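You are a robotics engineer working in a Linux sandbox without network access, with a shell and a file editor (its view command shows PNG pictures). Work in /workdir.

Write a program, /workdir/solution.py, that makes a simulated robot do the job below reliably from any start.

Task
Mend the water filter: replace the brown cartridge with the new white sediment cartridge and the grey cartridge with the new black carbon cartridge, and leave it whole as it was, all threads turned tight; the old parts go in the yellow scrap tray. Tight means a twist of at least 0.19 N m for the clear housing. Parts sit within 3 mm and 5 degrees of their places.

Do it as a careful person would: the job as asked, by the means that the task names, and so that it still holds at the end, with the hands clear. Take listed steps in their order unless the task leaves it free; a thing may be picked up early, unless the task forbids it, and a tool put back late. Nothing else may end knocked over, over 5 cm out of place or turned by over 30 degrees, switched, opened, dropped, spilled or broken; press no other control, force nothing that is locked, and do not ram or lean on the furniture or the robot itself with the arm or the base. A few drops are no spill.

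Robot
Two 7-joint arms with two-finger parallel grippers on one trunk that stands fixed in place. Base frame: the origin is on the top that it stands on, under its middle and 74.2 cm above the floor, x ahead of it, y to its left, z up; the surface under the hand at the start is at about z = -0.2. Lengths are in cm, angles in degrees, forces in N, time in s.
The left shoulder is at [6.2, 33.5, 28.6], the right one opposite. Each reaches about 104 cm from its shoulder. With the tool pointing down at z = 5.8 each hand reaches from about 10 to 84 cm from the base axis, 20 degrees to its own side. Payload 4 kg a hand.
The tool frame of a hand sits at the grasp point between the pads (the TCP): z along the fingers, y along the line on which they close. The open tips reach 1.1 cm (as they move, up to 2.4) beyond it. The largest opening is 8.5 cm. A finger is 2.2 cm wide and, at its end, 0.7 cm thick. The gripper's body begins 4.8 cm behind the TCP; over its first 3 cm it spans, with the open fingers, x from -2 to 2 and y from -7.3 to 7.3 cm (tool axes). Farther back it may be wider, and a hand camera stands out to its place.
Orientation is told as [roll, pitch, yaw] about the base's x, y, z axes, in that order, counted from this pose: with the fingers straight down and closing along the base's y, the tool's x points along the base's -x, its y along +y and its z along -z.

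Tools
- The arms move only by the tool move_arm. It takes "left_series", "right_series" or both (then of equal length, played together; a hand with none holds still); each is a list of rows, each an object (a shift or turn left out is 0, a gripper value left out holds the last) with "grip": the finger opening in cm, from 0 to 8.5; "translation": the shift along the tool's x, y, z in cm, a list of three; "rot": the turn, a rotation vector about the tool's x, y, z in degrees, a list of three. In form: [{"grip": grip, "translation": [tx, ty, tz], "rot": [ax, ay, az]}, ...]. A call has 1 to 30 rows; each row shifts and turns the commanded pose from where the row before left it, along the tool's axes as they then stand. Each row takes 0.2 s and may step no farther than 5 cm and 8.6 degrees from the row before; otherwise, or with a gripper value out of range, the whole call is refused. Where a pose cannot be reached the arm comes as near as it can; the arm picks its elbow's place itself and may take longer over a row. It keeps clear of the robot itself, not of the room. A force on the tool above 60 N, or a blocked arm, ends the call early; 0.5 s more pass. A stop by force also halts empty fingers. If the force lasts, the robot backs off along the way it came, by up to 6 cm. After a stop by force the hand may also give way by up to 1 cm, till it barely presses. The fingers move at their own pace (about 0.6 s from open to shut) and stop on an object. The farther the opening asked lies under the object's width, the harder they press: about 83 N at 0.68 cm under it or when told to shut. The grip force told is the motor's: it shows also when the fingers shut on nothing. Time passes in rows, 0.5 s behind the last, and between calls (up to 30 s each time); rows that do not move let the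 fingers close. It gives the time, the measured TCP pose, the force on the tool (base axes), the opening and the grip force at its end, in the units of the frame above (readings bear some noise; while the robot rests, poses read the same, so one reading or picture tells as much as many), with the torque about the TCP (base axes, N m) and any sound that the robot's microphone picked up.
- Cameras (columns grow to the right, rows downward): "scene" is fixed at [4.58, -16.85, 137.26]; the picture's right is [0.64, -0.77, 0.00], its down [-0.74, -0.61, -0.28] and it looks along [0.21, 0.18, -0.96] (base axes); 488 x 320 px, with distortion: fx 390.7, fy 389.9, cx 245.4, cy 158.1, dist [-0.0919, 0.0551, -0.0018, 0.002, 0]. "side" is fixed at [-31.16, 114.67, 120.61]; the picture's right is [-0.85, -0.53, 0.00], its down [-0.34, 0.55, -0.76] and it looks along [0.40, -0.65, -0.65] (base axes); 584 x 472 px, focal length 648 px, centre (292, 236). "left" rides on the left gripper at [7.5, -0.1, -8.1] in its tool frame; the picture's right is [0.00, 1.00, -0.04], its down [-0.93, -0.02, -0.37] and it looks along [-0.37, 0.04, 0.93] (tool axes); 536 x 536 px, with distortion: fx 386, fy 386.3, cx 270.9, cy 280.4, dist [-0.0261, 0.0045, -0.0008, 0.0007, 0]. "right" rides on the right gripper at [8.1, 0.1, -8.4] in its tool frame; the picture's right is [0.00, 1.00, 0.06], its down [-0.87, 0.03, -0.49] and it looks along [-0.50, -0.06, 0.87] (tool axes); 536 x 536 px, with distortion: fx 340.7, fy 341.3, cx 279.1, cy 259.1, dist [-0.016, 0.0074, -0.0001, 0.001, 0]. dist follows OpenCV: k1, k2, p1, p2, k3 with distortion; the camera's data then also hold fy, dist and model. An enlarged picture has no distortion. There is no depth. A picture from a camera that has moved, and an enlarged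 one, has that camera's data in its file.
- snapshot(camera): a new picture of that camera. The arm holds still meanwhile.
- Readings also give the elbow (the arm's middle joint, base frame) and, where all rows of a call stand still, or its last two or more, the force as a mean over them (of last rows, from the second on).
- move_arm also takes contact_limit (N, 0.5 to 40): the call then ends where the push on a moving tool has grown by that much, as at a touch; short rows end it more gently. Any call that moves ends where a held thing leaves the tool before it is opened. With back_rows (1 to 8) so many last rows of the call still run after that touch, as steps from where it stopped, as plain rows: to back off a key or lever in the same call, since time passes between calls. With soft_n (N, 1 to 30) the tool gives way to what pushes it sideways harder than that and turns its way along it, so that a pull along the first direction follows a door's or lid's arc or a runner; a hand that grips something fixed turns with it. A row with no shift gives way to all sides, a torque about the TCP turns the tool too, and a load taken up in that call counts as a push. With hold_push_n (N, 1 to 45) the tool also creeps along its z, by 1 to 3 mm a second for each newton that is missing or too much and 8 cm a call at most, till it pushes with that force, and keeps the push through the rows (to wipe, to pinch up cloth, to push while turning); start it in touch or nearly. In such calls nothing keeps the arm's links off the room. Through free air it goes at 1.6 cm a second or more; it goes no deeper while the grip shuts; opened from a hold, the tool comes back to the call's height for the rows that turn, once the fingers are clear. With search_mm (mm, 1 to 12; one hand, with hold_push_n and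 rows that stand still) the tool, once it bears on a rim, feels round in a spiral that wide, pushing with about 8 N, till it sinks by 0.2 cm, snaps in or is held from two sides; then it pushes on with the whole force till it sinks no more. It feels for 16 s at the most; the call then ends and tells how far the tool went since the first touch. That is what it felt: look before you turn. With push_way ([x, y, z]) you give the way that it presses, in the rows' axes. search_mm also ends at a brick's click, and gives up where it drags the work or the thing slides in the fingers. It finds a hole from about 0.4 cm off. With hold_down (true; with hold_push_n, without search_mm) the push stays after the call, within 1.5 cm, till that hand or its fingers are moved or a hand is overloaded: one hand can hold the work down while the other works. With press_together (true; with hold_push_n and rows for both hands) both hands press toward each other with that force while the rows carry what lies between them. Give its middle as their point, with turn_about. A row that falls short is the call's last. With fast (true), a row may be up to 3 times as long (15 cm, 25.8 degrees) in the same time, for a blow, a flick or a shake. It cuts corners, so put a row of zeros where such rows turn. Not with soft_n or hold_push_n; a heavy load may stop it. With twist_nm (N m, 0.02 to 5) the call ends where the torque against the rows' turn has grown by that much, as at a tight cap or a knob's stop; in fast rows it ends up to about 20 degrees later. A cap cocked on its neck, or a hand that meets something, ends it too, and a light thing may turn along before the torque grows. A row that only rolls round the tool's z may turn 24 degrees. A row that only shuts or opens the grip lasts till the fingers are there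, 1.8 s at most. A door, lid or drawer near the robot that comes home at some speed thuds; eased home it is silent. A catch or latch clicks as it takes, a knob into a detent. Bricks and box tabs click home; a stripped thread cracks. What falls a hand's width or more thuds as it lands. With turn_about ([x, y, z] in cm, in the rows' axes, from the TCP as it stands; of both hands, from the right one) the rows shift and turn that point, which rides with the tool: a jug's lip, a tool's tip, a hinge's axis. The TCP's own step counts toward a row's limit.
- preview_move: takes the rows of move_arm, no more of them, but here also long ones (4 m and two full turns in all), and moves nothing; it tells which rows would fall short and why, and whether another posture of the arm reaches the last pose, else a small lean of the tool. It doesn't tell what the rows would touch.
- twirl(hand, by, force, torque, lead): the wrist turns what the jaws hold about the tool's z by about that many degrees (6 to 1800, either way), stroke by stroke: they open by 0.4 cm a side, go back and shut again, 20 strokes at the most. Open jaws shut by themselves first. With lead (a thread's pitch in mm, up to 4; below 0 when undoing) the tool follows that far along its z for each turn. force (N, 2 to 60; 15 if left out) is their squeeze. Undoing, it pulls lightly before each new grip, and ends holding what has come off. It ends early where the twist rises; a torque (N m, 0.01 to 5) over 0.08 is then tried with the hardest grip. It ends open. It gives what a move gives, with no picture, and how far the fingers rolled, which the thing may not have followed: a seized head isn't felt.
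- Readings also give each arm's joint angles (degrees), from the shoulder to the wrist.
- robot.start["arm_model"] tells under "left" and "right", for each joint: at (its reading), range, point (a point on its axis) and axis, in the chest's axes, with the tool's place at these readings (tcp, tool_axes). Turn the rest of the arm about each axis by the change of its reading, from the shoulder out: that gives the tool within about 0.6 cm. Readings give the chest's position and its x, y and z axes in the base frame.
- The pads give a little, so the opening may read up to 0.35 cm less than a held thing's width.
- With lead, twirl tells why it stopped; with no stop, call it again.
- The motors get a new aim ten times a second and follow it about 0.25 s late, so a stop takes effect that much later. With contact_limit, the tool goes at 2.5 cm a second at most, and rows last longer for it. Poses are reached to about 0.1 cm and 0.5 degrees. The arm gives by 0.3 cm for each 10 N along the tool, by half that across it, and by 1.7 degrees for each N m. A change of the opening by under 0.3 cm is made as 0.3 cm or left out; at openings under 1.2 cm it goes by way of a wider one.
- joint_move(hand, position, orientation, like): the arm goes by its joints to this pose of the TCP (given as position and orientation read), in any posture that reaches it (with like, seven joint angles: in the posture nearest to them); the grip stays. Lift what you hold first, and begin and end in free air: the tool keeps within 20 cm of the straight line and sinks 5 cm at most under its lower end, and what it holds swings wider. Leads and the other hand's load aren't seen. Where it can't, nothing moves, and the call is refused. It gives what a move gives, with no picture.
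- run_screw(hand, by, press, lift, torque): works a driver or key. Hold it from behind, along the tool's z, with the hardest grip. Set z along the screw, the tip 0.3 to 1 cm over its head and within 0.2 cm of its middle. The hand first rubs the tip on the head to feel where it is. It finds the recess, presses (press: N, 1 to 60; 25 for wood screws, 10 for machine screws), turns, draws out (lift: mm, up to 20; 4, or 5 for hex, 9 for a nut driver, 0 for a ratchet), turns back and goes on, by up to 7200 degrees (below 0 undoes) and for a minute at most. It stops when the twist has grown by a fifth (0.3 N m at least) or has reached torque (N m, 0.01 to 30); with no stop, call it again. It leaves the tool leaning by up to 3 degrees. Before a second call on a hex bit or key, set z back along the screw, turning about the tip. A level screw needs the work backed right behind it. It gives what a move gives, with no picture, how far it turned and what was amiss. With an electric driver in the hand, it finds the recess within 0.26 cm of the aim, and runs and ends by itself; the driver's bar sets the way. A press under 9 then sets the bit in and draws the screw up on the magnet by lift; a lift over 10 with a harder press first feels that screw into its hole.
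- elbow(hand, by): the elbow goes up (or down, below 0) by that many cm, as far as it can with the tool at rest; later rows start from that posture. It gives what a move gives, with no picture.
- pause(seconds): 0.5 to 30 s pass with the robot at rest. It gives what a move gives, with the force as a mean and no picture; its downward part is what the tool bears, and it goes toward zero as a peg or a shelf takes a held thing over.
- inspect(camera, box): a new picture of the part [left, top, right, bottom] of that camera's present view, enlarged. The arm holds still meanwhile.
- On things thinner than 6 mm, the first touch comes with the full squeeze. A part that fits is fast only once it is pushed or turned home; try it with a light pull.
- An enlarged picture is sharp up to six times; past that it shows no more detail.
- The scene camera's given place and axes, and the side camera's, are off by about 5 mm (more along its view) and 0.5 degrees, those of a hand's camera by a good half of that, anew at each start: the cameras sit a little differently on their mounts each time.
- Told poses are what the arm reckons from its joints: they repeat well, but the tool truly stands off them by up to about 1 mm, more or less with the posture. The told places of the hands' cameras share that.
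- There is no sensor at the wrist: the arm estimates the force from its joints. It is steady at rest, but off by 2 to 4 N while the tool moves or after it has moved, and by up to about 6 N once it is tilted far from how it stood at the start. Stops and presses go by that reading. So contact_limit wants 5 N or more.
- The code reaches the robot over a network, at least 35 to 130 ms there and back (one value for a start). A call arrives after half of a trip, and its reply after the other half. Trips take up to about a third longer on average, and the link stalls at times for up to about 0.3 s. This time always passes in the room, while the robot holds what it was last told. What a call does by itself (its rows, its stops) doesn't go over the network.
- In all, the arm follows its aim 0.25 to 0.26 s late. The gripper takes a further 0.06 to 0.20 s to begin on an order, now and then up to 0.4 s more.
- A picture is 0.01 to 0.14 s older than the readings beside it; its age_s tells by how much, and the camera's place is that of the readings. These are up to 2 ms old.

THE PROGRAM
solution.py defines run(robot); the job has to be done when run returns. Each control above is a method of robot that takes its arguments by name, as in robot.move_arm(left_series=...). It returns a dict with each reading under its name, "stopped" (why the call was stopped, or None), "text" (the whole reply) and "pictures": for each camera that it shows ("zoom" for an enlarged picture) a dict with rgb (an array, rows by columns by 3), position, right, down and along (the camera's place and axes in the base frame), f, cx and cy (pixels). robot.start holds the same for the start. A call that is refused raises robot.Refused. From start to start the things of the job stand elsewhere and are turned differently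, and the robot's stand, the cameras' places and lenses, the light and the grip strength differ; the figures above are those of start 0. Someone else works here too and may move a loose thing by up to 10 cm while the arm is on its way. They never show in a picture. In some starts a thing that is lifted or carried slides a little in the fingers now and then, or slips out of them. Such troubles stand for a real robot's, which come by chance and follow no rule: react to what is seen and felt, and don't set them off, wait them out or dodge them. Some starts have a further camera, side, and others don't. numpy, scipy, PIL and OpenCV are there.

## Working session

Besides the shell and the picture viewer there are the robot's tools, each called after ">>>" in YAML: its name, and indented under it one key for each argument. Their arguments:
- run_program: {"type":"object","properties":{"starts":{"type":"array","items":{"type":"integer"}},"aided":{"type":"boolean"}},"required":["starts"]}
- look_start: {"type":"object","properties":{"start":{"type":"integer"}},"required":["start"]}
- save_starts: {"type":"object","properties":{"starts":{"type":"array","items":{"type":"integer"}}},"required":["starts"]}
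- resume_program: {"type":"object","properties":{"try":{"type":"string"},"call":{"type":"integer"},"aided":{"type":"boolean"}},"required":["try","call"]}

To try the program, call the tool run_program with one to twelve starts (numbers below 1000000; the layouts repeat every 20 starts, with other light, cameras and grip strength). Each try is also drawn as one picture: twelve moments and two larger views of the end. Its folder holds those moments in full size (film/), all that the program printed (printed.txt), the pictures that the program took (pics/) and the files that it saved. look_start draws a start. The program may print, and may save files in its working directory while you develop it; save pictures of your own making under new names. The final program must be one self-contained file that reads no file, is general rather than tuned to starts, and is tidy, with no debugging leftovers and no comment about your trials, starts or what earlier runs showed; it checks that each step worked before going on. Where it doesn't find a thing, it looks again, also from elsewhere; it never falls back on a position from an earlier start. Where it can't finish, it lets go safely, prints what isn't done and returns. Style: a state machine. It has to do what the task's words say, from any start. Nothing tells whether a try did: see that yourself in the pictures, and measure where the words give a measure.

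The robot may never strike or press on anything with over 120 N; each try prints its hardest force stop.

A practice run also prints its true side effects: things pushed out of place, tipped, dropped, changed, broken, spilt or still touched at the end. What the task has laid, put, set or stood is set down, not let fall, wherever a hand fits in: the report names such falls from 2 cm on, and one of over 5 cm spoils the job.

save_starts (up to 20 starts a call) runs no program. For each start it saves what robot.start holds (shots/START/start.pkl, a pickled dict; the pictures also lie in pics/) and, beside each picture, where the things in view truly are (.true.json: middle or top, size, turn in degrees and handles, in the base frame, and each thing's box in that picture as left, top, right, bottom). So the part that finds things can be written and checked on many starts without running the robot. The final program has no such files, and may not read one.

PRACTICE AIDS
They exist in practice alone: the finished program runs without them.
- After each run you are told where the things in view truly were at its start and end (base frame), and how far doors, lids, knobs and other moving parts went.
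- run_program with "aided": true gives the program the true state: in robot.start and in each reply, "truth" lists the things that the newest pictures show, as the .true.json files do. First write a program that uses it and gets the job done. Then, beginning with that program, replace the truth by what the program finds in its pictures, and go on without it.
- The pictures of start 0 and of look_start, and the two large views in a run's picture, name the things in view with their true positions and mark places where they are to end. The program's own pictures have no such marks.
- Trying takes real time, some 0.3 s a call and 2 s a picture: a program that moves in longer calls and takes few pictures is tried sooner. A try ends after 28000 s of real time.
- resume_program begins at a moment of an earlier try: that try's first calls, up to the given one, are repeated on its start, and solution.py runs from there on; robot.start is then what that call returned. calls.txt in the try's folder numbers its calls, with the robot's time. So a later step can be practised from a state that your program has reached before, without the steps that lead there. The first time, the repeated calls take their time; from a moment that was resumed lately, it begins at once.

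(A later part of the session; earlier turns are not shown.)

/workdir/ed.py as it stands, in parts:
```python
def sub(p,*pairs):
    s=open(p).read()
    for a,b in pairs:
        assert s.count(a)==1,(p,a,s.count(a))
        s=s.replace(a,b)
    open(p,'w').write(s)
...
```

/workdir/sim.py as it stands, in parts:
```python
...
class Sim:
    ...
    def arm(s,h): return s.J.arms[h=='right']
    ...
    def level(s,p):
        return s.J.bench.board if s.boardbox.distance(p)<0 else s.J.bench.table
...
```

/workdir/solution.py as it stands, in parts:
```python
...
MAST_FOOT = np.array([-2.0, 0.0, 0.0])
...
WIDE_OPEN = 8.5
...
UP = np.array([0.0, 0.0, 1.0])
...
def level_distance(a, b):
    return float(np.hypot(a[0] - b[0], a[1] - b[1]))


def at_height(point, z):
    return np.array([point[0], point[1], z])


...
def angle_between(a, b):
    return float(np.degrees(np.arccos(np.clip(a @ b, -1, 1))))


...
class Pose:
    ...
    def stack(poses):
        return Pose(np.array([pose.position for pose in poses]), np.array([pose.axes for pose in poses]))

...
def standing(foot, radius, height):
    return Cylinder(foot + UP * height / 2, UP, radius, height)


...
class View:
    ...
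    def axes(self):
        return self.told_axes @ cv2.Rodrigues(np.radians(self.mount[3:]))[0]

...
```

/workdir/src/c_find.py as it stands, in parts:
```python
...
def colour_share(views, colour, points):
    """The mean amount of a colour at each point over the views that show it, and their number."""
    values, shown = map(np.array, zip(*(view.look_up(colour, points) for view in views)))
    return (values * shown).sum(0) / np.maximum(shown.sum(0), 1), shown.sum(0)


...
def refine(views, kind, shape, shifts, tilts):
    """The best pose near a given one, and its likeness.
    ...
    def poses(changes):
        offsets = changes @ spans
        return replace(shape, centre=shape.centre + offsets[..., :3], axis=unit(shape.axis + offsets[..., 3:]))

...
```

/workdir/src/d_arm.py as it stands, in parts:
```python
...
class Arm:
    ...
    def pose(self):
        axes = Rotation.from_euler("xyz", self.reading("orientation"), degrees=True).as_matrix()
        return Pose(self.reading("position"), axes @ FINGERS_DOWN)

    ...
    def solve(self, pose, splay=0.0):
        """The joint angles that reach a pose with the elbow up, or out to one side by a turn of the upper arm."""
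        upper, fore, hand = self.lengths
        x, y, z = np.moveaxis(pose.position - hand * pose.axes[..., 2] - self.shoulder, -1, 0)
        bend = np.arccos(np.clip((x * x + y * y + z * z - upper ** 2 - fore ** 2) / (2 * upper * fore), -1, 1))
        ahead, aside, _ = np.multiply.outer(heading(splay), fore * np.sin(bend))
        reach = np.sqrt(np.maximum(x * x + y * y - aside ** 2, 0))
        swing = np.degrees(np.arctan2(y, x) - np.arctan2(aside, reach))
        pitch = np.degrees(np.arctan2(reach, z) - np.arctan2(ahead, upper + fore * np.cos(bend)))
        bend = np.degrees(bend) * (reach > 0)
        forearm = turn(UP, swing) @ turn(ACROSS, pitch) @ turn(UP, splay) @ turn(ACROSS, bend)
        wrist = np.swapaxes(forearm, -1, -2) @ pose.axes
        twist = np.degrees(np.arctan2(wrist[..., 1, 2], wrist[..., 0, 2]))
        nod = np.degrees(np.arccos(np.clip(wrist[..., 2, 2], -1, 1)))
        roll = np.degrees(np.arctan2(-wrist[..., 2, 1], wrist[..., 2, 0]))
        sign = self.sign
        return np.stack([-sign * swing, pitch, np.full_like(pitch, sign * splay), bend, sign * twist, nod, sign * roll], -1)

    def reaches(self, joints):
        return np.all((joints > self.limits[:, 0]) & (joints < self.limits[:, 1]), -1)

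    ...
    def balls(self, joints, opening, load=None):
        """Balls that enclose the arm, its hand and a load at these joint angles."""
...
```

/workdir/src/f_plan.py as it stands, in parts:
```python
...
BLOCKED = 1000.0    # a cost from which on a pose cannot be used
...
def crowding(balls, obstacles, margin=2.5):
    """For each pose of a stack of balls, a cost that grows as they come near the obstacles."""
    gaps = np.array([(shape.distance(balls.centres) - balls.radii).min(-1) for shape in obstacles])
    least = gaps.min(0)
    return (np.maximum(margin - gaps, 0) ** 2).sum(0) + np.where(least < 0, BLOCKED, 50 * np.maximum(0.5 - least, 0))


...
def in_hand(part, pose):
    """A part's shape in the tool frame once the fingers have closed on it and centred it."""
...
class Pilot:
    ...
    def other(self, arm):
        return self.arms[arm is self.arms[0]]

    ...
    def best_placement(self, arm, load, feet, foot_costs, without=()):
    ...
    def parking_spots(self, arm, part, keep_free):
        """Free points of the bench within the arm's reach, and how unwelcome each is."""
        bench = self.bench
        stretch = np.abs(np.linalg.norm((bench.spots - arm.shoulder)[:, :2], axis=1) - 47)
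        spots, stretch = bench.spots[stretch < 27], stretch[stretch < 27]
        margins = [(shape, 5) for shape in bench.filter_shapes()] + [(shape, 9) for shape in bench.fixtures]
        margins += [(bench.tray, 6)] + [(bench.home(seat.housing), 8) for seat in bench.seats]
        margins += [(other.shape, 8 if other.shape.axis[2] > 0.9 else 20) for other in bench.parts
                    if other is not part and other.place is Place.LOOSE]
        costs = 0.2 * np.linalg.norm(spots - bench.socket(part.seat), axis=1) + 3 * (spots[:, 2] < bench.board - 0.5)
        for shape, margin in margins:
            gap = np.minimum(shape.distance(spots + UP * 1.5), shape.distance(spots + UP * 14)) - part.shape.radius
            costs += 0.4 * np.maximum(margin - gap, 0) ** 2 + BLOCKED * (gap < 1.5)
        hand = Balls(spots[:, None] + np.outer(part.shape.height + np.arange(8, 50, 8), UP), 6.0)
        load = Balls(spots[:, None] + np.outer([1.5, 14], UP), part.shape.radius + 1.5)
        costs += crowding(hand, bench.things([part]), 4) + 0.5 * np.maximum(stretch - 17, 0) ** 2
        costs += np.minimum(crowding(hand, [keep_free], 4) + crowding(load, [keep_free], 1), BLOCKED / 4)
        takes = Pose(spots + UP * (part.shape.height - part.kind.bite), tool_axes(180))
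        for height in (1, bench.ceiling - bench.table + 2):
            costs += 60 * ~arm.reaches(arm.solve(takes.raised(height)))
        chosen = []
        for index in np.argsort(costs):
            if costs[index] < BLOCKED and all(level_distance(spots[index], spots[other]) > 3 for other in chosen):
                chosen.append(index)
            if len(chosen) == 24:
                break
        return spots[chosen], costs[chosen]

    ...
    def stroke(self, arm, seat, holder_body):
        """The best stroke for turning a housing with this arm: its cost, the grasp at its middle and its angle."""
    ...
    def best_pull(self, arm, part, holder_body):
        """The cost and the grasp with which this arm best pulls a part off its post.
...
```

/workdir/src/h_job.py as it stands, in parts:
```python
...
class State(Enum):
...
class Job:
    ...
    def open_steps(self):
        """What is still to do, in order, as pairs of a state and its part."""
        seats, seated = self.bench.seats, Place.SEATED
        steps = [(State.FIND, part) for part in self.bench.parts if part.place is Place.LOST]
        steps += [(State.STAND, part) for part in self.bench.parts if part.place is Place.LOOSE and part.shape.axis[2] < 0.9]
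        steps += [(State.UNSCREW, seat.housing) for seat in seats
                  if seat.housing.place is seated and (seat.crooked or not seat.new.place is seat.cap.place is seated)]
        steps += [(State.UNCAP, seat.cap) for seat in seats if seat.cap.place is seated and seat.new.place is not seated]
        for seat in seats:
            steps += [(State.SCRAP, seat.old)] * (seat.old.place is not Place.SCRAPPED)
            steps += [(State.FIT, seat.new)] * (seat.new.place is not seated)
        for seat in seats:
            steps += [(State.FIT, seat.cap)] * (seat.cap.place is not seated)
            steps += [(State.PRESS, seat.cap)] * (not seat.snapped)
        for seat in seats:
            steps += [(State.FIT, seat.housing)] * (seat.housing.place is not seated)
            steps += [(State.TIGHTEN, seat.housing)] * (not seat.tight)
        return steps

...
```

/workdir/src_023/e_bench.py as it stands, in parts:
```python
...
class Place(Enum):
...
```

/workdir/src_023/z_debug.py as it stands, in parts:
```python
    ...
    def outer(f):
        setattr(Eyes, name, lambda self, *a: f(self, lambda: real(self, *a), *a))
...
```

```bash
cd /workdir && awk 'length>120 {print FILENAME":"FNR": "length": "$0}' src/[a-y]_*.py; python3 - <<'EOF'
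import ast,re
src=open('/workdir/solution.py').read()
t=ast.parse(src)
names=set()
for n in ast.walk(t):
    if isinstance(n,(ast.FunctionDef,ast.ClassDef)): names.add(n.name)
    if isinstance(n,ast.Name) and isinstance(n.ctx,ast.Store): names.add(n.id)
    if isinstance(n,ast.Attribute) and isinstance(n.ctx,ast.Store): names.add(n.attr)
    if isinstance(n,ast.alias): names.add(n.asname or n.name)
    if isinstance(n,ast.arg): names.add(n.arg)
print([n for n in names if len(re.findall(r'\b'+re.escape(n)+r'\b',src))<2])
EOF
```

```text
src/c_find.py:64: 121:         points = centre + run * height * axis + radius * (grazing * facing + side * np.sqrt(1 - grazing ** 2) * sideways)
src/c_find.py:154: 123:             score, shape = refine(views, kind, guess, np.diag([0.5, 0.5, 0.9]), [0.2 * UP, 0.1 * np.cross(UP, level.axis)])
src/d_arm.py:99: 124:         return np.stack([-sign * swing, pitch, np.full_like(pitch, sign * splay), bend, sign * twist, nod, sign * roll], -1)
src/e_bench.py:104: 121:         parts = [part.shape for part in self.parts if part.place not in (Place.LOST, Place.HELD) and part not in without]
src/f_plan.py:150: 125:                     cost = costs.min() + self.best_placement(arm, in_hand(part, pose), feet, foot_costs, [part, *without])[0]
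src/f_plan.py:217: 125:         others = [other.shape for other in bench.parts if other is not part and other.place in (Place.LOOSE, Place.SCRAPPED)]
src/f_plan.py:281: 133:                 work = [self.stroke(worker, seat, body) for seat in bench.seats] if turning else [self.best_pull(worker, part, body)]
src/f_plan.py:282: 125:                 best = min(best, (costs[index] + sum(cost for cost, *_ in work), poses[index]), key=lambda option: option[0])
src/g_eyes.py:48: 124:             costs = crowding(arm.balls(joints, WIDE_OPEN), obstacles) + BLOCKED * ~arm.reaches(joints) + 0.1 * np.abs(leans)
src/g_eyes.py:49: 125:             options.append((np.sort(costs)[:12].mean() + level_distance(arm.pose.position, target) / 20, arm, joints, costs))
src/g_eyes.py:85: 125:         bench.fixtures = [standing(MAST_FOOT, 5.5, 40)] + [standing(at_height(arm.shoulder, 0), 6, 33) for arm in pilot.arms]
src/g_eyes.py:116: 126:                                key=lambda centre: -colour_share(views, "brown", centre - np.outer(range(3, 8), UP))[0].mean())
src/g_eyes.py:180: 125:         slides, swings = np.array(list(product(np.arange(-1, kind.bite, 0.05), (0, *range(4, 33, 2), *range(-32, -3, 2))))).T
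src/h_job.py:50: 132:             if self.tries[state, self.part] > self.TRIES_PER_STEP * (3 if state in (State.RECOVER, State.STAND, State.FIND) else 1):
src/h_job.py:69: 125:         steps += [(State.STAND, part) for part in self.bench.parts if part.place is Place.LOOSE and part.shape.axis[2] < 0.9]
src/h_job.py:72: 121:         steps += [(State.UNCAP, seat.cap) for seat in seats if seat.cap.place is seated and seat.new.place is not seated]
src/h_job.py:419: 125:         if level_distance(arm.pose.position, pose.position) > 0.3 or angle_between(arm.pose.axes[:, 0], pose.axes[:, 0]) > 3:
['give_up', 'finish', '__getitem__', 'recover', 'decide', 'tighten', 'uncap', '_eye', 'unscrew']
```

```bash
cd /workdir && python3 - <<'EOF'
from ed import *
sub('src/c_find.py',("""        points = centre + run * height * axis + radius * (grazing * facing + side * np.sqrt(1 - grazing ** 2) * sideways)
""","""        flank = grazing * facing + side * np.sqrt(1 - grazing ** 2) * sideways
        points = centre + run * height * axis + radius * flank
"""),("""            score, shape = refine(views, kind, guess, np.diag([0.5, 0.5, 0.9]), [0.2 * UP, 0.1 * np.cross(UP, level.axis)])
""","""            tilts = [0.2 * UP, 0.1 * np.cross(UP, level.axis)]
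            score, shape = refine(views, kind, guess, np.diag([0.5, 0.5, 0.9]), tilts)
"""))
sub('src/d_arm.py',("""        sign = self.sign
        return np.stack([-sign * swing, pitch, np.full_like(pitch, sign * splay), bend, sign * twist, nod, sign * roll], -1)
""","""        joints = np.stack([-swing, pitch, np.full_like(pitch, splay), bend, twist, nod, roll], -1)
        return joints * np.resize([self.sign, 1], 7)
"""))
sub('src/e_bench.py',("""        parts = [part.shape for part in self.parts if part.place not in (Place.LOST, Place.HELD) and part not in without]
""","""        parts = [part.shape for part in self.parts
                 if part.place not in (Place.LOST, Place.HELD) and part not in without]
"""))
sub('src/f_plan.py',("""                    cost = costs.min() + self.best_placement(arm, in_hand(part, pose), feet, foot_costs, [part, *without])[0]
""","""                    load = in_hand(part, pose)
                    cost = costs.min() + self.best_placement(arm, load, feet, foot_costs, [part, *without])[0]
"""),("""        others = [other.shape for other in bench.parts if other is not part and other.place in (Place.LOOSE, Place.SCRAPPED)]
""","""        others = [other.shape for other in bench.parts
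                  if other is not part and other.place in (Place.LOOSE, Place.SCRAPPED)]
"""),("""                work = [self.stroke(worker, seat, body) for seat in bench.seats] if turning else [self.best_pull(worker, part, body)]
                best = min(best, (costs[index] + sum(cost for cost, *_ in work), poses[index]), key=lambda option: option[0])
""","""                if turning:
                    work = sum(self.stroke(worker, seat, body)[0] for seat in bench.seats)
                else:
                    work = self.best_pull(worker, part, body)[0]
                best = min(best, (costs[index] + work, poses[index]), key=lambda option: option[0])
"""))
sub('src/g_eyes.py',("""            costs = crowding(arm.balls(joints, WIDE_OPEN), obstacles) + BLOCKED * ~arm.reaches(joints) + 0.1 * np.abs(leans)
            options.append((np.sort(costs)[:12].mean() + level_distance(arm.pose.position, target) / 20, arm, joints, costs))
""","""            costs = crowding(arm.balls(joints, WIDE_OPEN), obstacles)
            costs += BLOCKED * ~arm.reaches(joints) + 0.1 * np.abs(leans)
            effort = np.sort(costs)[:12].mean() + level_distance(arm.pose.position, target) / 20
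            options.append((effort, arm, joints, costs))
"""),("""        bench.fixtures = [standing(MAST_FOOT, 5.5, 40)] + [standing(at_height(arm.shoulder, 0), 6, 33) for arm in pilot.arms]
""","""        bench.fixtures = [standing(at_height(arm.shoulder, 0), 6, 33) for arm in pilot.arms]
        bench.fixtures.append(standing(MAST_FOOT, 5.5, 40))
"""),("""        bench = self.bench
        first, second = sorted((cap.centre for cap in caps),
                               key=lambda centre: -colour_share(views, "brown", centre - np.outer(range(3, 8), UP))[0].mean())
""","""        def brownness(centre):
            return colour_share(views, "brown", centre - np.outer(range(3, 8), UP))[0].mean()

        bench = self.bench
        first, second = sorted((cap.centre for cap in caps), key=brownness, reverse=True)
"""),("""        slides, swings = np.array(list(product(np.arange(-1, kind.bite, 0.05), (0, *range(4, 33, 2), *range(-32, -3, 2))))).T
""","""        angles = (0, *range(4, 33, 2), *range(-32, -3, 2))
        slides, swings = np.array(list(product(np.arange(-1, kind.bite, 0.05), angles))).T
"""))
sub('src/h_job.py',("""            if self.tries[state, self.part] > self.TRIES_PER_STEP * (3 if state in (State.RECOVER, State.STAND, State.FIND) else 1):
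""","""            mending = state in (State.RECOVER, State.STAND, State.FIND)
            if self.tries[state, self.part] > self.TRIES_PER_STEP * (3 if mending else 1):
"""),("""        steps = [(State.FIND, part) for part in self.bench.parts if part.place is Place.LOST]
        steps += [(State.STAND, part) for part in self.bench.parts if part.place is Place.LOOSE and part.shape.axis[2] < 0.9]
""","""        steps = [(State.FIND, part) for part in parts if part.place is Place.LOST]
        steps += [(State.STAND, part) for part in parts if part.place is Place.LOOSE and part.shape.axis[2] < 0.9]
"""),("""        seats, seated = self.bench.seats, Place.SEATED
""","""        parts, seats, seated = self.bench.parts, self.bench.seats, Place.SEATED
"""),("""        steps += [(State.UNCAP, seat.cap) for seat in seats if seat.cap.place is seated and seat.new.place is not seated]
""","""        steps += [(State.UNCAP, seat.cap) for seat in seats
                  if seat.cap.place is seated and seat.new.place is not seated]
"""),("""        if level_distance(arm.pose.position, pose.position) > 0.3 or angle_between(arm.pose.axes[:, 0], pose.axes[:, 0]) > 3:
""","""        here = arm.pose
        if level_distance(here.position, pose.position) > 0.3 or angle_between(here.axes[:, 0], pose.axes[:, 0]) > 3:
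"""))
EOF
./build.sh; awk 'length>120' solution.py | wc -l; export OMP_NUM_THREADS=1; python3 sim.py 0 5 10; cp -r src src_027; grep -c "truth\|debug" solution.py
```

```text
2155 solution.py
0
5 OK r 144.0 t1323 cpu7   
10 OK l 144.0 t1291 cpu20   
0
```

>>> run_program:
  starts: [1005,1030,1014,1033,1038,1006,1027,1009,1020,1001,1022,1003]
  aided: false

```text
start 1005: the program ran to its end; ended at 1379 s after 558 calls; force stops 0; side effects: none; picture: runs/027_start1005/film.png
truly, at the start (base frame, cm): white sediment cartridge middle [30.1, 18.8, 5.3], turned -41.0 degrees; black carbon cartridge middle [29.9, 31.0, 5.3], turned 83.0 degrees; blue end cap middle [33.5, 3.5, 15.2], turned -92.0 degrees; clear housing middle [33.5, 3.5, 11.1], turned 80.0 degrees; blue end cap middle [33.1, -7.6, 15.2], turned -92.0 degrees; clear housing middle [33.1, -7.6, 10.9], turned -92.0 degrees; brown cartridge middle [33.5, 3.5, 9.3], turned -92.0 degrees; grey cartridge middle [33.1, -7.6, 9.3], turned -92.0 degrees; scrap top [25.4, -28.9, 0.8], turned 93.0 degrees; water filter leaflet middle [52.8, -2.7, 12.7], turned -92.0 degrees; water filter base middle [33.3, -3.2, 8.0], turned -92.0 degrees; grey board middle [27.8, -1.9, 0.0], turned -92.0 degrees; yellow scrap tray middle [25.4, -28.9, 1.6], turned 93.0 degrees
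truly, at the end (base frame, cm): white sediment cartridge middle [34.1, 3.4, 9.3], turned -51.0 degrees; black carbon cartridge middle [33.3, -7.8, 9.3], turned 21.0 degrees; blue end cap middle [34.0, 3.4, 15.2], turned -160.0 degrees; clear housing middle [34.0, 3.4, 10.9], turned -138.0 degrees; blue end cap middle [33.3, -7.7, 15.2], turned -5.0 degrees; clear housing middle [33.3, -7.7, 10.9], turned 76.0 degrees; brown cartridge middle [21.4, -26.6, 5.7], turned -118.0 degrees; grey cartridge middle [29.1, -31.7, 5.7], turned 160.0 degrees; scrap top [25.3, -29.1, 0.8], turned 92.0 degrees; yellow scrap tray middle [25.3, -29.1, 1.6], turned 92.0 degrees
The filter has its new cartridges and is closed tight; the old ones are in the tray.

start 1030: the program ran to its end; ended at 1542 s after 653 calls; force stops 0; side effects: none; picture: runs/027_start1030/film.png
truly, at the start (base frame, cm): white sediment cartridge middle [19.8, -2.6, 4.8], turned -137.0 degrees; black carbon cartridge middle [23.1, 11.6, 4.8], turned 44.0 degrees; blue end cap middle [42.9, 4.1, 14.1], turned 3.0 degrees; clear housing middle [42.9, 4.1, 10.0], turned 3.0 degrees; blue end cap middle [53.3, 4.8, 14.1], turned 3.0 degrees; clear housing middle [53.3, 4.8, 10.0], turned 3.0 degrees; brown cartridge middle [42.9, 4.1, 8.6], turned 3.0 degrees; grey cartridge middle [53.3, 4.8, 8.6], turned 3.0 degrees; scrap top [75.5, -3.6, 0.7], turned -22.0 degrees; water filter leaflet middle [51.5, 24.5, 12.5], turned -8.0 degrees; water filter base middle [49.2, 4.5, 7.3], turned 3.0 degrees; grey board middle [49.9, -1.9, -0.2], turned -7.0 degrees
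truly, at the end (base frame, cm): white sediment cartridge middle [43.1, 4.5, 8.6], turned -165.0 degrees; black carbon cartridge middle [53.5, 5.1, 8.6], turned 16.0 degrees; blue end cap middle [43.0, 4.4, 14.1], turned -37.0 degrees; clear housing middle [43.0, 4.4, 10.0], turned -4.0 degrees; blue end cap middle [53.5, 5.0, 14.1], turned 32.0 degrees; clear housing middle [53.5, 5.0, 10.0], turned 64.0 degrees; brown cartridge middle [71.2, -5.2, 5.2], turned 19.0 degrees; grey cartridge middle [73.7, 0.9, 5.2], turned -44.0 degrees; scrap top [75.6, -3.4, 0.7], turned -22.0 degrees; water filter leaflet middle [51.5, 24.5, 12.5], turned -8.0 degrees; water filter base middle [49.3, 4.8, 7.3], turned 4.0 degrees
FIT: the blue end cap is not where it was
FIT: the fingers touched something on their way to the blue end cap
FIT: the fingers touched something on their way to the blue end cap
The filter has its new cartridges and is closed tight; the old ones are in the tray.

start 1014: the program ran to its end; ended at 1451 s after 618 calls; force stops 0; side effects: none; picture: runs/027_start1014/film.png
truly, at the start (base frame, cm): white sediment cartridge middle [48.3, 23.9, 4.8], turned 145.0 degrees; black carbon cartridge middle [19.7, 27.6, 5.8], turned 139.0 degrees; blue end cap middle [34.7, 5.5, 16.2], turned -104.0 degrees; clear housing middle [34.7, 5.5, 11.8], turned 13.0 degrees; blue end cap middle [31.9, -5.8, 16.2], turned -104.0 degrees; clear housing middle [31.9, -5.8, 11.7], turned -104.0 degrees; brown cartridge middle [34.7, 5.5, 10.1], turned -104.0 degrees; grey cartridge middle [31.9, -5.8, 10.1], turned -104.0 degrees; scrap top [30.7, -26.9, 1.2], turned 97.0 degrees; water filter leaflet middle [54.0, -4.9, 13.1], turned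 -88.0 degrees; yellow scrap tray middle [30.7, -26.9, 2.0], turned 97.0 degrees; water filter base middle [33.0, -1.4, 8.7], turned -104.0 degrees; grey board middle [27.6, -2.4, 0.3], turned -86.0 degrees
truly, at the end (base frame, cm): white sediment cartridge middle [35.2, 5.6, 10.1], turned 28.0 degrees; black carbon cartridge middle [32.3, -5.8, 10.1], turned -150.0 degrees; blue end cap middle [35.0, 5.6, 16.2], turned -152.0 degrees; clear housing middle [35.0, 5.6, 11.7], turned 0.0 degrees; blue end cap middle [32.2, -5.7, 16.2], turned 85.0 degrees; clear housing middle [32.2, -5.7, 11.7], turned -101.0 degrees; brown cartridge middle [27.3, -24.0, 6.2], turned -131.0 degrees; grey cartridge middle [34.5, -29.6, 6.2], turned 160.0 degrees; scrap top [30.9, -26.8, 1.2], turned 97.0 degrees
The filter has its new cartridges and is closed tight; the old ones are in the tray.

start 1033: the program ran to its end; ended at 1311 s after 571 calls; force stops 0; side effects: none; picture: runs/027_start1033/film.png
truly, at the start (base frame, cm): white sediment cartridge middle [38.6, 28.0, 5.1], turned 83.0 degrees; black carbon cartridge middle [31.2, 20.7, 5.1], turned -127.0 degrees; blue end cap middle [34.2, 5.6, 14.1], turned -90.0 degrees; clear housing middle [34.2, 5.6, 10.2], turned -90.0 degrees; blue end cap middle [34.3, -4.6, 14.1], turned -90.0 degrees; clear housing middle [34.3, -4.6, 10.2], turned -90.0 degrees; brown cartridge middle [34.2, 5.6, 8.8], turned -90.0 degrees; grey cartridge middle [34.3, -4.6, 8.8], turned -90.0 degrees; scrap top [27.8, -23.8, 1.1], turned 97.0 degrees; water filter leaflet middle [53.0, -2.8, 13.0], turned -90.0 degrees; water filter base middle [34.3, -0.5, 7.6], turned -90.0 degrees; yellow scrap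 tray middle [27.8, -23.8, 1.9], turned 97.0 degrees; grey board middle [27.9, -0.4, 0.2], turned -92.0 degrees
truly, at the end (base frame, cm): white sediment cartridge middle [34.6, 5.6, 8.8], turned 55.0 degrees; black carbon cartridge middle [34.6, -4.7, 8.8], turned -164.0 degrees; blue end cap middle [34.5, 5.5, 14.1], turned -14.0 degrees; clear housing middle [34.5, 5.5, 10.2], turned 85.0 degrees; blue end cap middle [34.6, -4.6, 14.1], turned -4.0 degrees; clear housing middle [34.6, -4.6, 10.2], turned 129.0 degrees; brown cartridge middle [31.0, -20.9, 5.5], turned -116.0 degrees; grey cartridge middle [24.4, -26.8, 5.5], turned -131.0 degrees; scrap top [27.9, -23.9, 1.1], turned 97.0 degrees
truly, parts that move: red gift box left lid wing turns from 90 (shut) to 0 (open) degrees: 0 at the start, 0 to 0 on the way, 0 at the end
The filter has its new cartridges and is closed tight; the old ones are in the tray.

start 1038: the program ran to its end; ended at 1812 s after 722 calls; force stops 0; side effects: none; picture: runs/027_start1038/film.png
truly, at the start (base frame, cm): white sediment cartridge middle [42.4, 29.3, 5.7], turned -113.0 degrees; black carbon cartridge middle [34.0, 42.8, 4.7], turned 18.0 degrees; blue end cap middle [37.9, 7.2, 16.0], turned -98.0 degrees; clear housing middle [37.9, 7.2, 11.6], turned -98.0 degrees; blue end cap middle [36.3, -4.2, 16.0], turned -98.0 degrees; clear housing middle [36.3, -4.2, 11.8], turned 151.0 degrees; brown cartridge middle [37.9, 7.2, 9.9], turned -98.0 degrees; grey cartridge middle [36.3, -4.2, 9.9], turned -98.0 degrees; scrap top [29.6, -23.7, 1.1], turned 88.0 degrees; water filter base middle [36.9, 0.3, 8.6], turned -98.0 degrees; water filter leaflet middle [56.5, -0.3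, 13.0], turned -93.0 degrees; grey board middle [30.5, 2.1, 0.2], turned -92.0 degrees; yellow scrap tray middle [29.6, -23.7, 1.9], turned 88.0 degrees
truly, at the end (base frame, cm): white sediment cartridge middle [38.3, 7.4, 9.9], turned -157.0 degrees; black carbon cartridge middle [36.5, -4.2, 9.9], turned -51.0 degrees; blue end cap middle [38.2, 7.4, 16.0], turned 13.0 degrees; clear housing middle [38.2, 7.4, 11.6], turned -12.0 degrees; blue end cap middle [36.6, -4.0, 16.0], turned -161.0 degrees; clear housing middle [36.6, -4.0, 11.6], turned -87.0 degrees; brown cartridge middle [26.1, -20.5, 6.1], turned -137.0 degrees; grey cartridge middle [33.2, -26.4, 6.1], turned 167.0 degrees; scrap top [29.8, -23.5, 1.1], turned 88.0 degrees
FIT: the blue end cap is not where it was
FIT: there is no room to turn the housing
FIT: there is no room to turn the housing
FIT: there is no room to turn the housing
The filter has its new cartridges and is closed tight; the old ones are in the tray.

start 1006: the program ran to its end; ended at 1435 s after 579 calls; force stops 0; side effects: none; picture: runs/027_start1006/film.png
truly, at the start (base frame, cm): white sediment cartridge middle [34.2, 21.2, 5.5], turned 145.0 degrees; black carbon cartridge middle [57.4, 37.6, 1.7], turned 130.0 degrees; blue end cap middle [38.6, 6.9, 14.8], turned -90.0 degrees; clear housing middle [38.6, 6.9, 10.8], turned -90.0 degrees; blue end cap middle [38.6, -3.7, 14.8], turned -90.0 degrees; clear housing middle [38.6, -3.7, 10.8], turned -90.0 degrees; brown cartridge middle [38.6, 6.9, 9.3], turned -90.0 degrees; grey cartridge middle [38.6, -3.7, 9.3], turned -90.0 degrees; scrap top [31.2, -20.7, 1.3], turned 67.0 degrees; water filter leaflet middle [60.8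, 3.4, 13.2], turned -97.0 degrees; water filter base middle [38.6, 0.5, 8.0], turned -90.0 degrees; grey board middle [34.5, 2.1, 0.4], turned -96.0 degrees; yellow scrap tray middle [31.2, -20.7, 2.1], turned 67.0 degrees
truly, at the end (base frame, cm): white sediment cartridge middle [38.8, 6.9, 9.3], turned 125.0 degrees; black carbon cartridge middle [38.7, -3.8, 9.3], turned 104.0 degrees; blue end cap middle [38.7, 6.9, 14.8], turned -174.0 degrees; clear housing middle [38.7, 6.9, 10.8], turned 149.0 degrees; blue end cap middle [38.7, -3.7, 14.8], turned 180.0 degrees; clear housing middle [38.7, -3.7, 10.8], turned 169.0 degrees; brown cartridge middle [27.2, -22.1, 5.8], turned -129.0 degrees; grey cartridge middle [35.0, -19.2, 5.8], turned -67.0 degrees; scrap top [31.2, -20.8, 1.3], turned 67.0 degrees
The filter has its new cartridges and is closed tight; the old ones are in the tray.

start 1027: the program ran to its end; ended at 1537 s after 634 calls; force stops 0; side effects: none; picture: runs/027_start1027/film.png
truly, at the start (base frame, cm): white sediment cartridge middle [36.8, 25.1, 4.8], turned -82.0 degrees; black carbon cartridge middle [58.0, 20.2, 1.1], turned 79.0 degrees; blue end cap middle [37.4, -0.8, 14.1], turned -80.0 degrees; clear housing middle [37.4, -0.8, 10.1], turned -10.0 degrees; blue end cap middle [39.2, -11.1, 14.1], turned -80.0 degrees; clear housing middle [39.2, -11.1, 10.2], turned 52.0 degrees; brown cartridge middle [37.4, -0.8, 8.6], turned -80.0 degrees; grey cartridge middle [39.2, -11.1, 8.6], turned -80.0 degrees; scrap top [32.2, -29.3, 0.7], turned 77.0 degrees; yellow scrap tray middle [32.2, -29.3, 1.5], turned 77.0 degrees; water filter leaflet middle [60.7, -7.4, 12.6], turned -99.0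 degrees; water filter base middle [38.5, -7.0, 7.4], turned -80.0 degrees; grey board middle [35.0, -3.7, -0.2], turned -97.0 degrees
truly, at the end (base frame, cm): white sediment cartridge middle [36.8, -1.8, 8.6], turned -125.0 degrees; black carbon cartridge middle [39.0, -12.0, 8.6], turned 128.0 degrees; blue end cap middle [36.7, -1.7, 14.1], turned -102.0 degrees; clear housing middle [36.7, -1.7, 10.1], turned -70.0 degrees; blue end cap middle [38.9, -11.9, 14.1], turned -96.0 degrees; clear housing middle [38.9, -11.9, 10.1], turned 106.0 degrees; brown cartridge middle [29.3, -25.3, 5.2], turned -122.0 degrees; grey cartridge middle [35.0, -33.2, 5.2], turned -53.0 degrees; scrap top [32.2, -29.4, 0.7], turned 77.0 degrees; yellow scrap tray middle [32.2, -29.4, 1.5], turned 77.0 degrees
FIT: the white sediment cartridge slipped out of the fingers
The filter has its new cartridges and is closed tight; the old ones are in the tray.

start 1009: the program ran to its end; ended at 1527 s after 628 calls; force stops 0; side effects: none; picture: runs/027_start1009/film.png
truly, at the start (base frame, cm): white sediment cartridge middle [36.8, 40.2, 1.6], turned 0.0 degrees; black carbon cartridge middle [45.1, 26.5, 5.4], turned -129.0 degrees; blue end cap middle [37.6, 7.3, 15.0], turned -85.0 degrees; clear housing middle [37.6, 7.3, 10.9], turned -36.0 degrees; blue end cap middle [38.5, -3.4, 15.0], turned -85.0 degrees; clear housing middle [38.5, -3.4, 10.9], turned -2.0 degrees; brown cartridge middle [37.6, 7.3, 9.3], turned -85.0 degrees; grey cartridge middle [38.5, -3.4, 9.3], turned -85.0 degrees; scrap top [32.0, -24.6, 1.2], turned 90.0 degrees; water filter leaflet middle [57.5, -3.4, 13.1], turned -91.0 degrees; yellow scrap tray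 middle [32.0, -24.6, 2.1], turned 90.0 degrees; water filter base middle [38.2, 0.9, 8.1], turned -85.0 degrees; grey board middle [32.2, 0.5, 0.3], turned -90.0 degrees
truly, at the end (base frame, cm): white sediment cartridge middle [38.0, 7.4, 9.3], turned 124.0 degrees; black carbon cartridge middle [38.9, -3.5, 9.3], turned 150.0 degrees; blue end cap middle [37.9, 7.3, 15.0], turned -166.0 degrees; clear housing middle [37.9, 7.3, 10.9], turned -42.0 degrees; blue end cap middle [38.8, -3.4, 15.0], turned -168.0 degrees; clear housing middle [38.8, -3.4, 10.9], turned -6.0 degrees; brown cartridge middle [29.5, -22.3, 5.8], turned -109.0 degrees; grey cartridge middle [34.9, -27.1, 5.8], turned -77.0 degrees; scrap top [32.2, -24.7, 1.2], turned 90.0 degrees
The filter has its new cartridges and is closed tight; the old ones are in the tray.

start 1020: the program ran to its end; ended at 1548 s after 608 calls; force stops 0; side effects: none; picture: runs/027_start1020/film.png
truly, at the start (base frame, cm): white sediment cartridge middle [32.7, 34.4, 5.2], turned -34.0 degrees; black carbon cartridge middle [51.3, 29.2, 4.2], turned -144.0 degrees; blue end cap middle [36.8, 7.7, 14.2], turned -87.0 degrees; clear housing middle [36.8, 7.7, 10.5], turned 164.0 degrees; blue end cap middle [37.3, -2.5, 14.2], turned -87.0 degrees; clear housing middle [37.3, -2.5, 10.4], turned -18.0 degrees; brown cartridge middle [36.8, 7.7, 8.9], turned -87.0 degrees; grey cartridge middle [37.3, -2.5, 8.9], turned -87.0 degrees; scrap top [30.2, -20.8, 1.2], turned 71.0 degrees; water filter leaflet middle [55.3, 0.5, 13.1], turned -94.0 degrees; water filter base middle [37.1, 1.5, 7.7], turned -87.0 degrees; yellow scrap tray middle [30.2, -20.8, 2.0], turned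 71.0 degrees; grey board middle [30.7, 3.5, 0.3], turned -94.0 degrees
truly, at the end (base frame, cm): white sediment cartridge middle [37.0, 7.6, 8.9], turned -173.0 degrees; black carbon cartridge middle [37.7, -2.5, 8.9], turned 111.0 degrees; blue end cap middle [37.0, 7.7, 14.2], turned -135.0 degrees; clear housing middle [37.0, 7.7, 10.3], turned -139.0 degrees; blue end cap middle [37.6, -2.5, 14.2], turned 174.0 degrees; clear housing middle [37.6, -2.5, 10.3], turned 29.0 degrees; brown cartridge middle [26.0, -22.4, 5.6], turned -155.0 degrees; grey cartridge middle [34.7, -19.1, 5.6], turned -144.0 degrees; scrap top [30.4, -20.8, 1.2], turned 71.0 degrees
FIT: the white sediment cartridge slipped out of the fingers
The filter has its new cartridges and is closed tight; the old ones are in the tray.

start 1001: the program ran to its end; ended at 1370 s after 589 calls; force stops 0; side effects: none; picture: runs/027_start1001/film.png
truly, at the start (base frame, cm): white sediment cartridge middle [27.1, 4.6, 5.3], turned 62.0 degrees; black carbon cartridge middle [26.5, 25.9, 4.3], turned -172.0 degrees; blue end cap middle [35.5, -5.6, 15.0], turned -95.0 degrees; clear housing middle [35.5, -5.6, 10.9], turned 18.0 degrees; blue end cap middle [34.6, -16.4, 15.0], turned -95.0 degrees; clear housing middle [34.6, -16.4, 10.8], turned -50.0 degrees; brown cartridge middle [35.5, -5.6, 9.2], turned -95.0 degrees; grey cartridge middle [34.6, -16.4, 9.2], turned -95.0 degrees; scrap top [27.3, -38.5, 0.9], turned 87.0 degrees; water filter leaflet middle [56.5, -11.4, 12.8], turned -93.0 degrees; water filter base middle [35.0, -12.1, 7.9], turned -95.0 degrees; yellow scrap tray middle [27.3, -38.5, 1.8], turned 87.0 degrees; grey board middle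 [29.6, -11.8, 0.1], turned -93.0 degrees
truly, at the end (base frame, cm): white sediment cartridge middle [35.5, -5.8, 9.2], turned 74.0 degrees; black carbon cartridge middle [34.7, -16.8, 9.2], turned 86.0 degrees; blue end cap middle [35.5, -5.8, 15.0], turned -93.0 degrees; clear housing middle [35.5, -5.8, 10.8], turned -104.0 degrees; blue end cap middle [34.6, -16.7, 15.0], turned -20.0 degrees; clear housing middle [34.6, -16.7, 10.8], turned -163.0 degrees; brown cartridge middle [30.9, -42.0, 5.6], turned -173.0 degrees; grey cartridge middle [31.3, -35.9, 5.6], turned -134.0 degrees; scrap top [27.3, -38.7, 0.9], turned 87.0 degrees; yellow scrap tray middle [27.3, -38.7, 1.8], turned 87.0 degrees
The filter has its new cartridges and is closed tight; the old ones are in the tray.

start 1022: the program ran to its end; ended at 1319 s after 547 calls; force stops 0; side effects: none; picture: runs/027_start1022/film.png
truly, at the start (base frame, cm): white sediment cartridge middle [49.9, 30.6, 4.7], turned -167.0 degrees; black carbon cartridge middle [38.3, 20.8, 5.7], turned 11.0 degrees; blue end cap middle [39.9, -0.8, 15.4], turned -87.0 degrees; clear housing middle [39.9, -0.8, 11.2], turned -87.0 degrees; blue end cap middle [40.5, -11.7, 15.4], turned -87.0 degrees; clear housing middle [40.5, -11.7, 11.2], turned -45.0 degrees; brown cartridge middle [39.9, -0.8, 9.6], turned -87.0 degrees; grey cartridge middle [40.5, -11.7, 9.6], turned -87.0 degrees; scrap top [33.8, -33.2, 1.3], turned 97.0 degrees; water filter base middle [40.3, -7.4, 8.4], turned -87.0 degrees; water filter leaflet middle [59.9, -6.9, 13.2], turned -86.0 degrees; grey board middle [33.5, -8.0, 0.4], turned -86.0 degrees; yellow scrap tray middle [33.8, -33.2, 2.3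], turned 97.0 degrees
truly, at the end (base frame, cm): white sediment cartridge middle [40.1, -0.6, 9.6], turned 148.0 degrees; black carbon cartridge middle [40.7, -11.5, 9.6], turned -9.0 degrees; blue end cap middle [39.9, -0.6, 15.4], turned -119.0 degrees; clear housing middle [39.9, -0.6, 11.2], turned 160.0 degrees; blue end cap middle [40.6, -11.6, 15.4], turned 46.0 degrees; clear housing middle [40.6, -11.6, 11.2], turned -151.0 degrees; brown cartridge middle [37.9, -35.8, 6.1], turned -168.0 degrees; grey cartridge middle [29.3, -30.1, 6.1], turned -64.0 degrees; scrap top [33.8, -33.1, 1.3], turned 98.0 degrees; yellow scrap tray middle [33.8, -33.1, 2.3], turned 98.0 degrees
The filter has its new cartridges and is closed tight; the old ones are in the tray.

start 1003: the program ran to its end; ended at 1465 s after 608 calls; force stops 0; side effects: none; picture: runs/027_start1003/film.png
truly, at the start (base frame, cm): white sediment cartridge middle [29.6, 15.2, 4.9], turned -73.0 degrees; black carbon cartridge middle [42.1, 26.1, 4.9], turned 143.0 degrees; blue end cap middle [36.6, -0.1, 14.0], turned -87.0 degrees; clear housing middle [36.6, -0.1, 10.3], turned 164.0 degrees; blue end cap middle [37.1, -10.3, 14.0], turned -87.0 degrees; clear housing middle [37.1, -10.3, 10.2], turned 135.0 degrees; brown cartridge middle [36.6, -0.1, 8.6], turned -87.0 degrees; grey cartridge middle [37.1, -10.3, 8.6], turned -87.0 degrees; scrap top [30.6, -32.4, 0.9], turned 94.0 degrees; water filter leaflet middle [57.1, 0.5, 12.8], turned -91.0 degrees; yellow scrap tray middle [30.6, -32.4, 1.8], turned 94.0 degrees; water filter base middle [36.9, -6.3, 7.4], turned -87.0 degrees; grey board middle [30.9, -4.1, 0.0], turned -89.0 degrees
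truly, at the end (base frame, cm): white sediment cartridge middle [36.8, -0.3, 8.6], turned -82.0 degrees; black carbon cartridge middle [37.5, -10.6, 8.6], turned 84.0 degrees; blue end cap middle [36.8, -0.4, 14.0], turned -106.0 degrees; clear housing middle [36.8, -0.4, 10.1], turned 1.0 degrees; blue end cap middle [37.4, -10.6, 14.0], turned 45.0 degrees; clear housing middle [37.4, -10.6, 10.1], turned 151.0 degrees; brown cartridge middle [34.2, -35.0, 5.3], turned -139.0 degrees; grey cartridge middle [30.6, -29.9, 5.3], turned -138.0 degrees; scrap top [30.7, -32.6, 0.9], turned 94.0 degrees; yellow scrap tray middle [30.7, -32.6, 1.8], turned 94.0 degrees
The filter has its new cartridges and is closed tight; the old ones are in the tray.
```

View /workdir/runs/027_start1030/film.png

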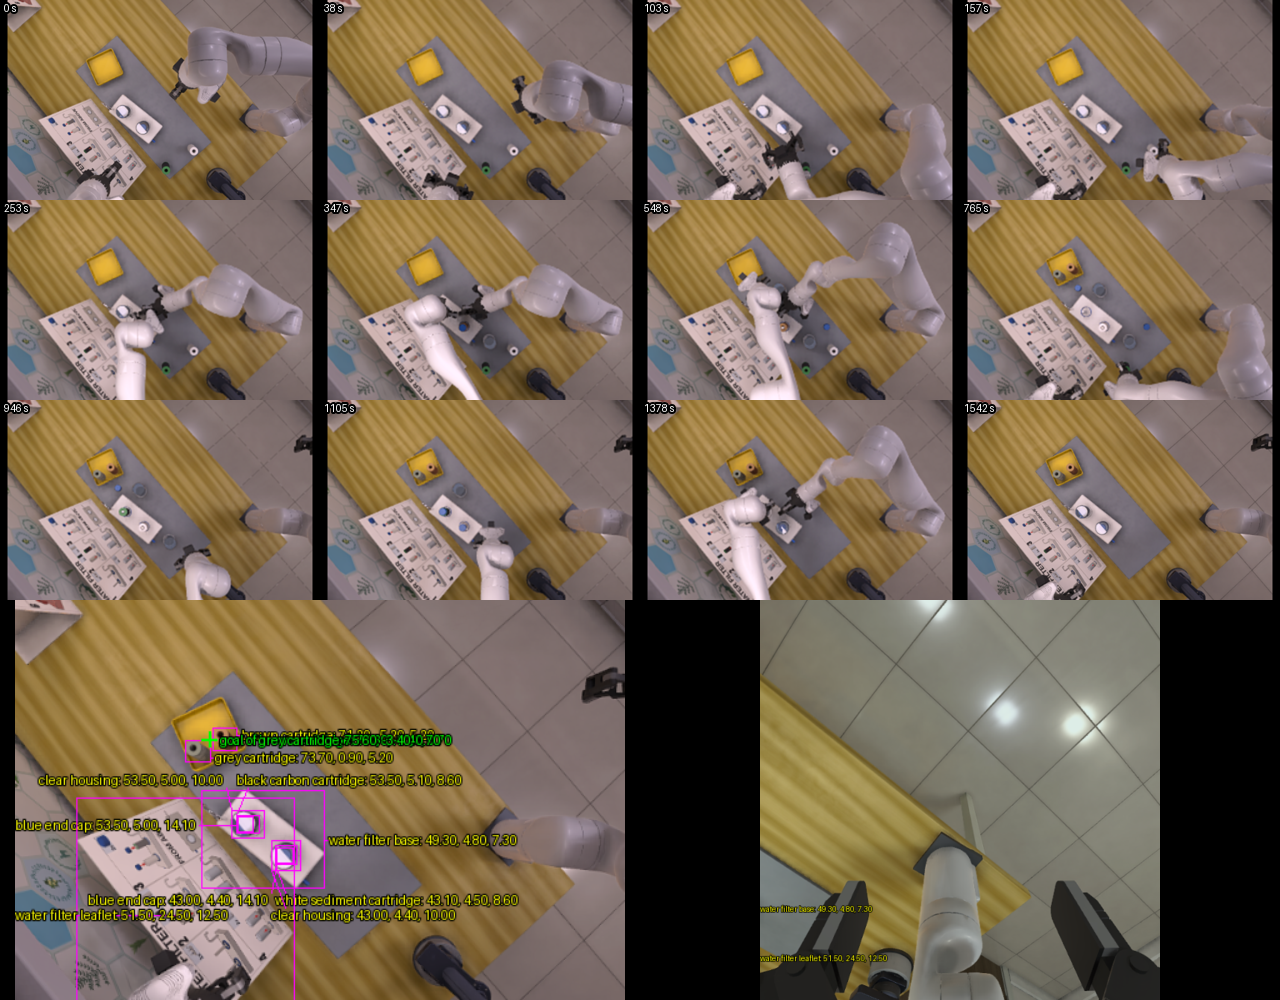

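```bash
cd /workdir && ls runs/027_start1030 && ls runs/027_start1030/pics | wc -l && ls runs/027_start1030/pics | tail -70 | grep png | tr '\n' ' '; sed -n 1,3p runs/027_start1030/calls.txt | cut -c1-300; cat src/z_debug.py
```

```text
calls.txt
film
film.png
pics
printed.txt
solution.py
230
424_left.png 433_right.png 438_right.png 447_left.png 452_left.png 458_left.png 460_left.png 462_left.png 475_left.png 478_left.png 498_left.png 502_left.png 509_left.png 511_left.png 513_left.png 527_left.png 530_left.png 548_left.png 551_left.png 557_left.png 562_right.png 564_right.png 570_left.png 572_left.png 628_left.png 631_left.png 636_left.png 638_left.png 640_left.png 699_right.png 701_right.png 703_right.png 706_right.png 708_right.png 711_right.png 1 3.7 s joint_move
2 3.8 s snapshot
3 9.1 s joint_move


# ================================================================ DEBUG TAIL (development only)
import pickle, time, traceback
np.set_printoptions(precision=2, suppress=True, linewidth=200)
LOG = open('log.txt', 'w'); REC = []; DBG = {'n': 0, 'truth': None, 'job': None}
def log(*a):
    print(*a, file=LOG); LOG.flush()
def T(name):
    t = DBG['truth']
    if isinstance(t, dict): t = t['things']
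    return [x for x in t or [] if x['name'] == name]
_call = Link.call
def call(self, control, **k):
    try: r = _call(self, control, **k)
    except Setback as e:
        log('REFUSED', control, k, e); raise
    DBG['n'] += 1
    if control == 'snapshot':
        if 'truth' in r: DBG['truth'] = r['truth']
        DBG['pic'] = DBG['n']; DBG['cam'] = k['camera']
        log(DBG['n'], 'snapshot', k['camera']); return r
    h = k.get('hand') or ('left' if 'left_series' in k else 'right')
    ex = [l for l in r['text'].split('\n') if not l.startswith(('left_', 'right_', 'chest', 't:', 'stopped')) and 'joints allow' not in l]
    log(DBG['n'], f"t{r['t']:.0f}", control[:5], h[0], len(k.get(h + '_series', [])), {a[:9]: v for a, v in k.items() if a in ('contact_limit', 'hold_push_n', 'twist_nm', 'search_mm')} or '',
        r[h + '_position'], r[h + '_orientation'], 'F', r[h + '_contact_force'], 'Tz', r[h + '_wrist_torque'][2], 'w', r[h + '_width'], 'g', round(r[h + '_grip_force']),
        'j3', round(r[h + '_joint angles'][2]), 'j7', round(r[h + '_joint angles'][6]), r['stopped'] or '', ex or '')
    return r
Link.call = call
_vinit = View.__init__
def vinit(self, *a):
    _vinit(self, *a)
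    self.meta = dict(n=DBG['pic'], cam=DBG['cam'], truth=DBG['truth'],
                     reading={k: v for k, v in DBG['job'].eyes.link.readings.items() if k.startswith(('left_', 'right_'))})
    DBG.setdefault('views', []).append(self.meta)
View.__init__ = vinit
def state():
    j = DBG['job']; b = j.bench
    d = lambda s: None if s is None else dict(s.__dict__)
    return dict(parts=[(p.place.name, d(p.shape)) for p in b.parts], deck=d(b.deck), scale=b.scale, tray=d(b.tray), fixtures=[d(f) for f in b.fixtures], spots=b.spots,
                mounts={a.side: a.mount.copy() for a in j.arms}, loads={a.side: (b.parts.index(a.part), d(a.load)) for a in j.arms if a.part})
def record(what, views, **k):
    REC.append(dict(what=what, views=[v.meta for v in views], state=state(), **k))
def true_shape(part, near=None):
    c = T(part.kind.name)
    if not c: return None
    b = DBG['job'].bench
    if near is None and part.shape is not None: near = part.shape.centre
    if part.place is Place.LOST:
        twins = [p.shape.centre for p in b.parts if p is not part and p.kind is part.kind]
        c = [t for t in c if all(np.linalg.norm(t['centre'] - x) > 2 for x in twins)]
        if not c: return None
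    t = c[0] if near is None else min(c, key=lambda t: np.linalg.norm(t['centre'] - near))
    axis = UP if t['tilt'] < 45 else -UP if t['tilt'] > 135 else heading(t['yaw'] + 90)
    s = Cylinder(np.array(t['centre'], float), axis, part.kind.radius * b.scale, part.kind.height * b.scale); s.tilt = t['tilt']
    return s
def true_deck():
    t = T('water filter base')
    if not t or 'base' not in DBG: return None
    axes = turn(UP, t[0]['yaw'] + DBG['base'][1])
    return Pose(t[0]['centre'] + axes @ DBG['base'][0], axes)
def wrap(name):
    real = getattr(Eyes, name)
    def outer(f):
        setattr(Eyes, name, lambda self, *a: f(self, lambda: real(self, *a), *a))
    return outer
_fit, _refine, _find = fit_curves, refine, find_part
def fit_curves(*a):
    r = _fit(*a); DBG['sup'] = round(r[1], 2); return r
def refine(*a):
    r = _refine(*a); DBG['score'] = round(r[0], 2); return r
_like = likeness
def likeness(*a):
    r = _like(*a); DBG['like'] = round(r.max(), 2); return r
def find_part(*a):
    r = _find(*a); DBG['score'] = round(r[0], 2); return r
@wrap('track_filter')
def _(self, real, views):
    record('filter', views); d = true_deck(); b = self.bench; old = b.deck
    try: real()
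    finally: log('  SEE filter', DBG['sup'], 'moved', (b.deck.position - old.position)[:2], 'ERR', d and np.ravel([(b.socket(s) - b.socket(s, d))[:2] for s in b.seats]))
@wrap('track')
def _(self, real, part, views):
    record('track', views, part=self.bench.parts.index(part)); s = true_shape(part); old = part.shape
    try: real()
    finally: log('  SEE', part.kind.name, DBG['score'], 'moved', part.shape.centre - old.centre, 'ERR', s and (part.shape.centre - s.centre, s.tilt))
@wrap('track_load')
def _(self, real, arm, view):
    record('load', [view]); old = arm.load; real(); s = true_shape(arm.part, arm.held.centre)
    log('  SEE load', arm.part.kind.name, DBG['like'], 'moved', arm.load.centre - old.centre, round(angle_between(arm.load.axis, old.axis), 1), 'ERR', s and (arm.load.centre - s.into(arm.pose).centre, s.tilt))
@wrap('track_tray')
def _(self, real, views):
    record('tray', views); t = T('yellow scrap tray'); b = self.bench; old = b.tray
    try: real()
    finally: log('  SEE tray', DBG['sup'], 'moved', b.tray.centre - old.centre, 'ERR', t and (b.tray.centre - t[0]['centre'], np.sort(b.tray.size) - np.sort(t[0]['size'])))
@wrap('likeliest')
def _(self, real, part, views, around, reach, *ro):
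    record('search', views, part=self.bench.parts.index(part), around=around, reach=reach); t0 = time.process_time(); score, shape = real(); s = true_shape(part)
    log('  SEE search', part.kind.name, round(score, 2), shape and (shape.centre, shape.axis), 'TRUE', s and (s.centre, s.tilt), 'cpu', round(time.process_time() - t0))
    return score, shape
@wrap('on_seat')
def _(self, real, part, views):
    record('seat', views, part=self.bench.parts.index(part)); r = real()
    log('  SEE seat', part.kind.name, DBG['score'], r and r.centre - self.bench.home(part).centre); return r
_step = Job.step
def step(self, st):
    if st is not State.DECIDE: log('==', st.name, self.part and (self.part.kind.name, self.part.seat.side), 'fitter', self.fitter and self.fitter.side, 'real', round(time.time() - DBG['t0']), 'cpu', round(time.process_time()))
    return _step(self, st)
Job.step = step
_sinit = Setback.__init__
def sinit(self, *a):
    _sinit(self, *a); log('SETBACK', *a)
Setback.__init__ = sinit
def run(robot):
    DBG['t0'] = time.time(); DBG['truth'] = robot.start.get('truth'); DBG['truth0'] = DBG['truth']
    if DBG['truth'] and T('water filter base') and T('brown cartridge') and T('grey cartridge'):
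        p, q = (np.array(T(n)[0]['centre']) for n in ('brown cartridge', 'grey cartridge')); t = T('water filter base')[0]
        deck = at_height((p + q) / 2, p[2] - 4.4 * level_distance(p, q) / 10.2)
        DBG['base'] = ((deck - t['centre']) @ turn(UP, bearing(q - p)), bearing(q - p) - t['yaw'])
    DBG['job'] = job = Job(robot)
    try: job.run()
    except Exception: log(traceback.format_exc()); print(traceback.format_exc()[-900:])
    finally:
        pickle.dump(dict(rec=REC, views=DBG.get('views'), truth0=DBG['truth0'], end=state()), open('rec.pkl', 'wb'))
        print('real', round(time.time() - DBG['t0']), 'calls', DBG['n'])
```

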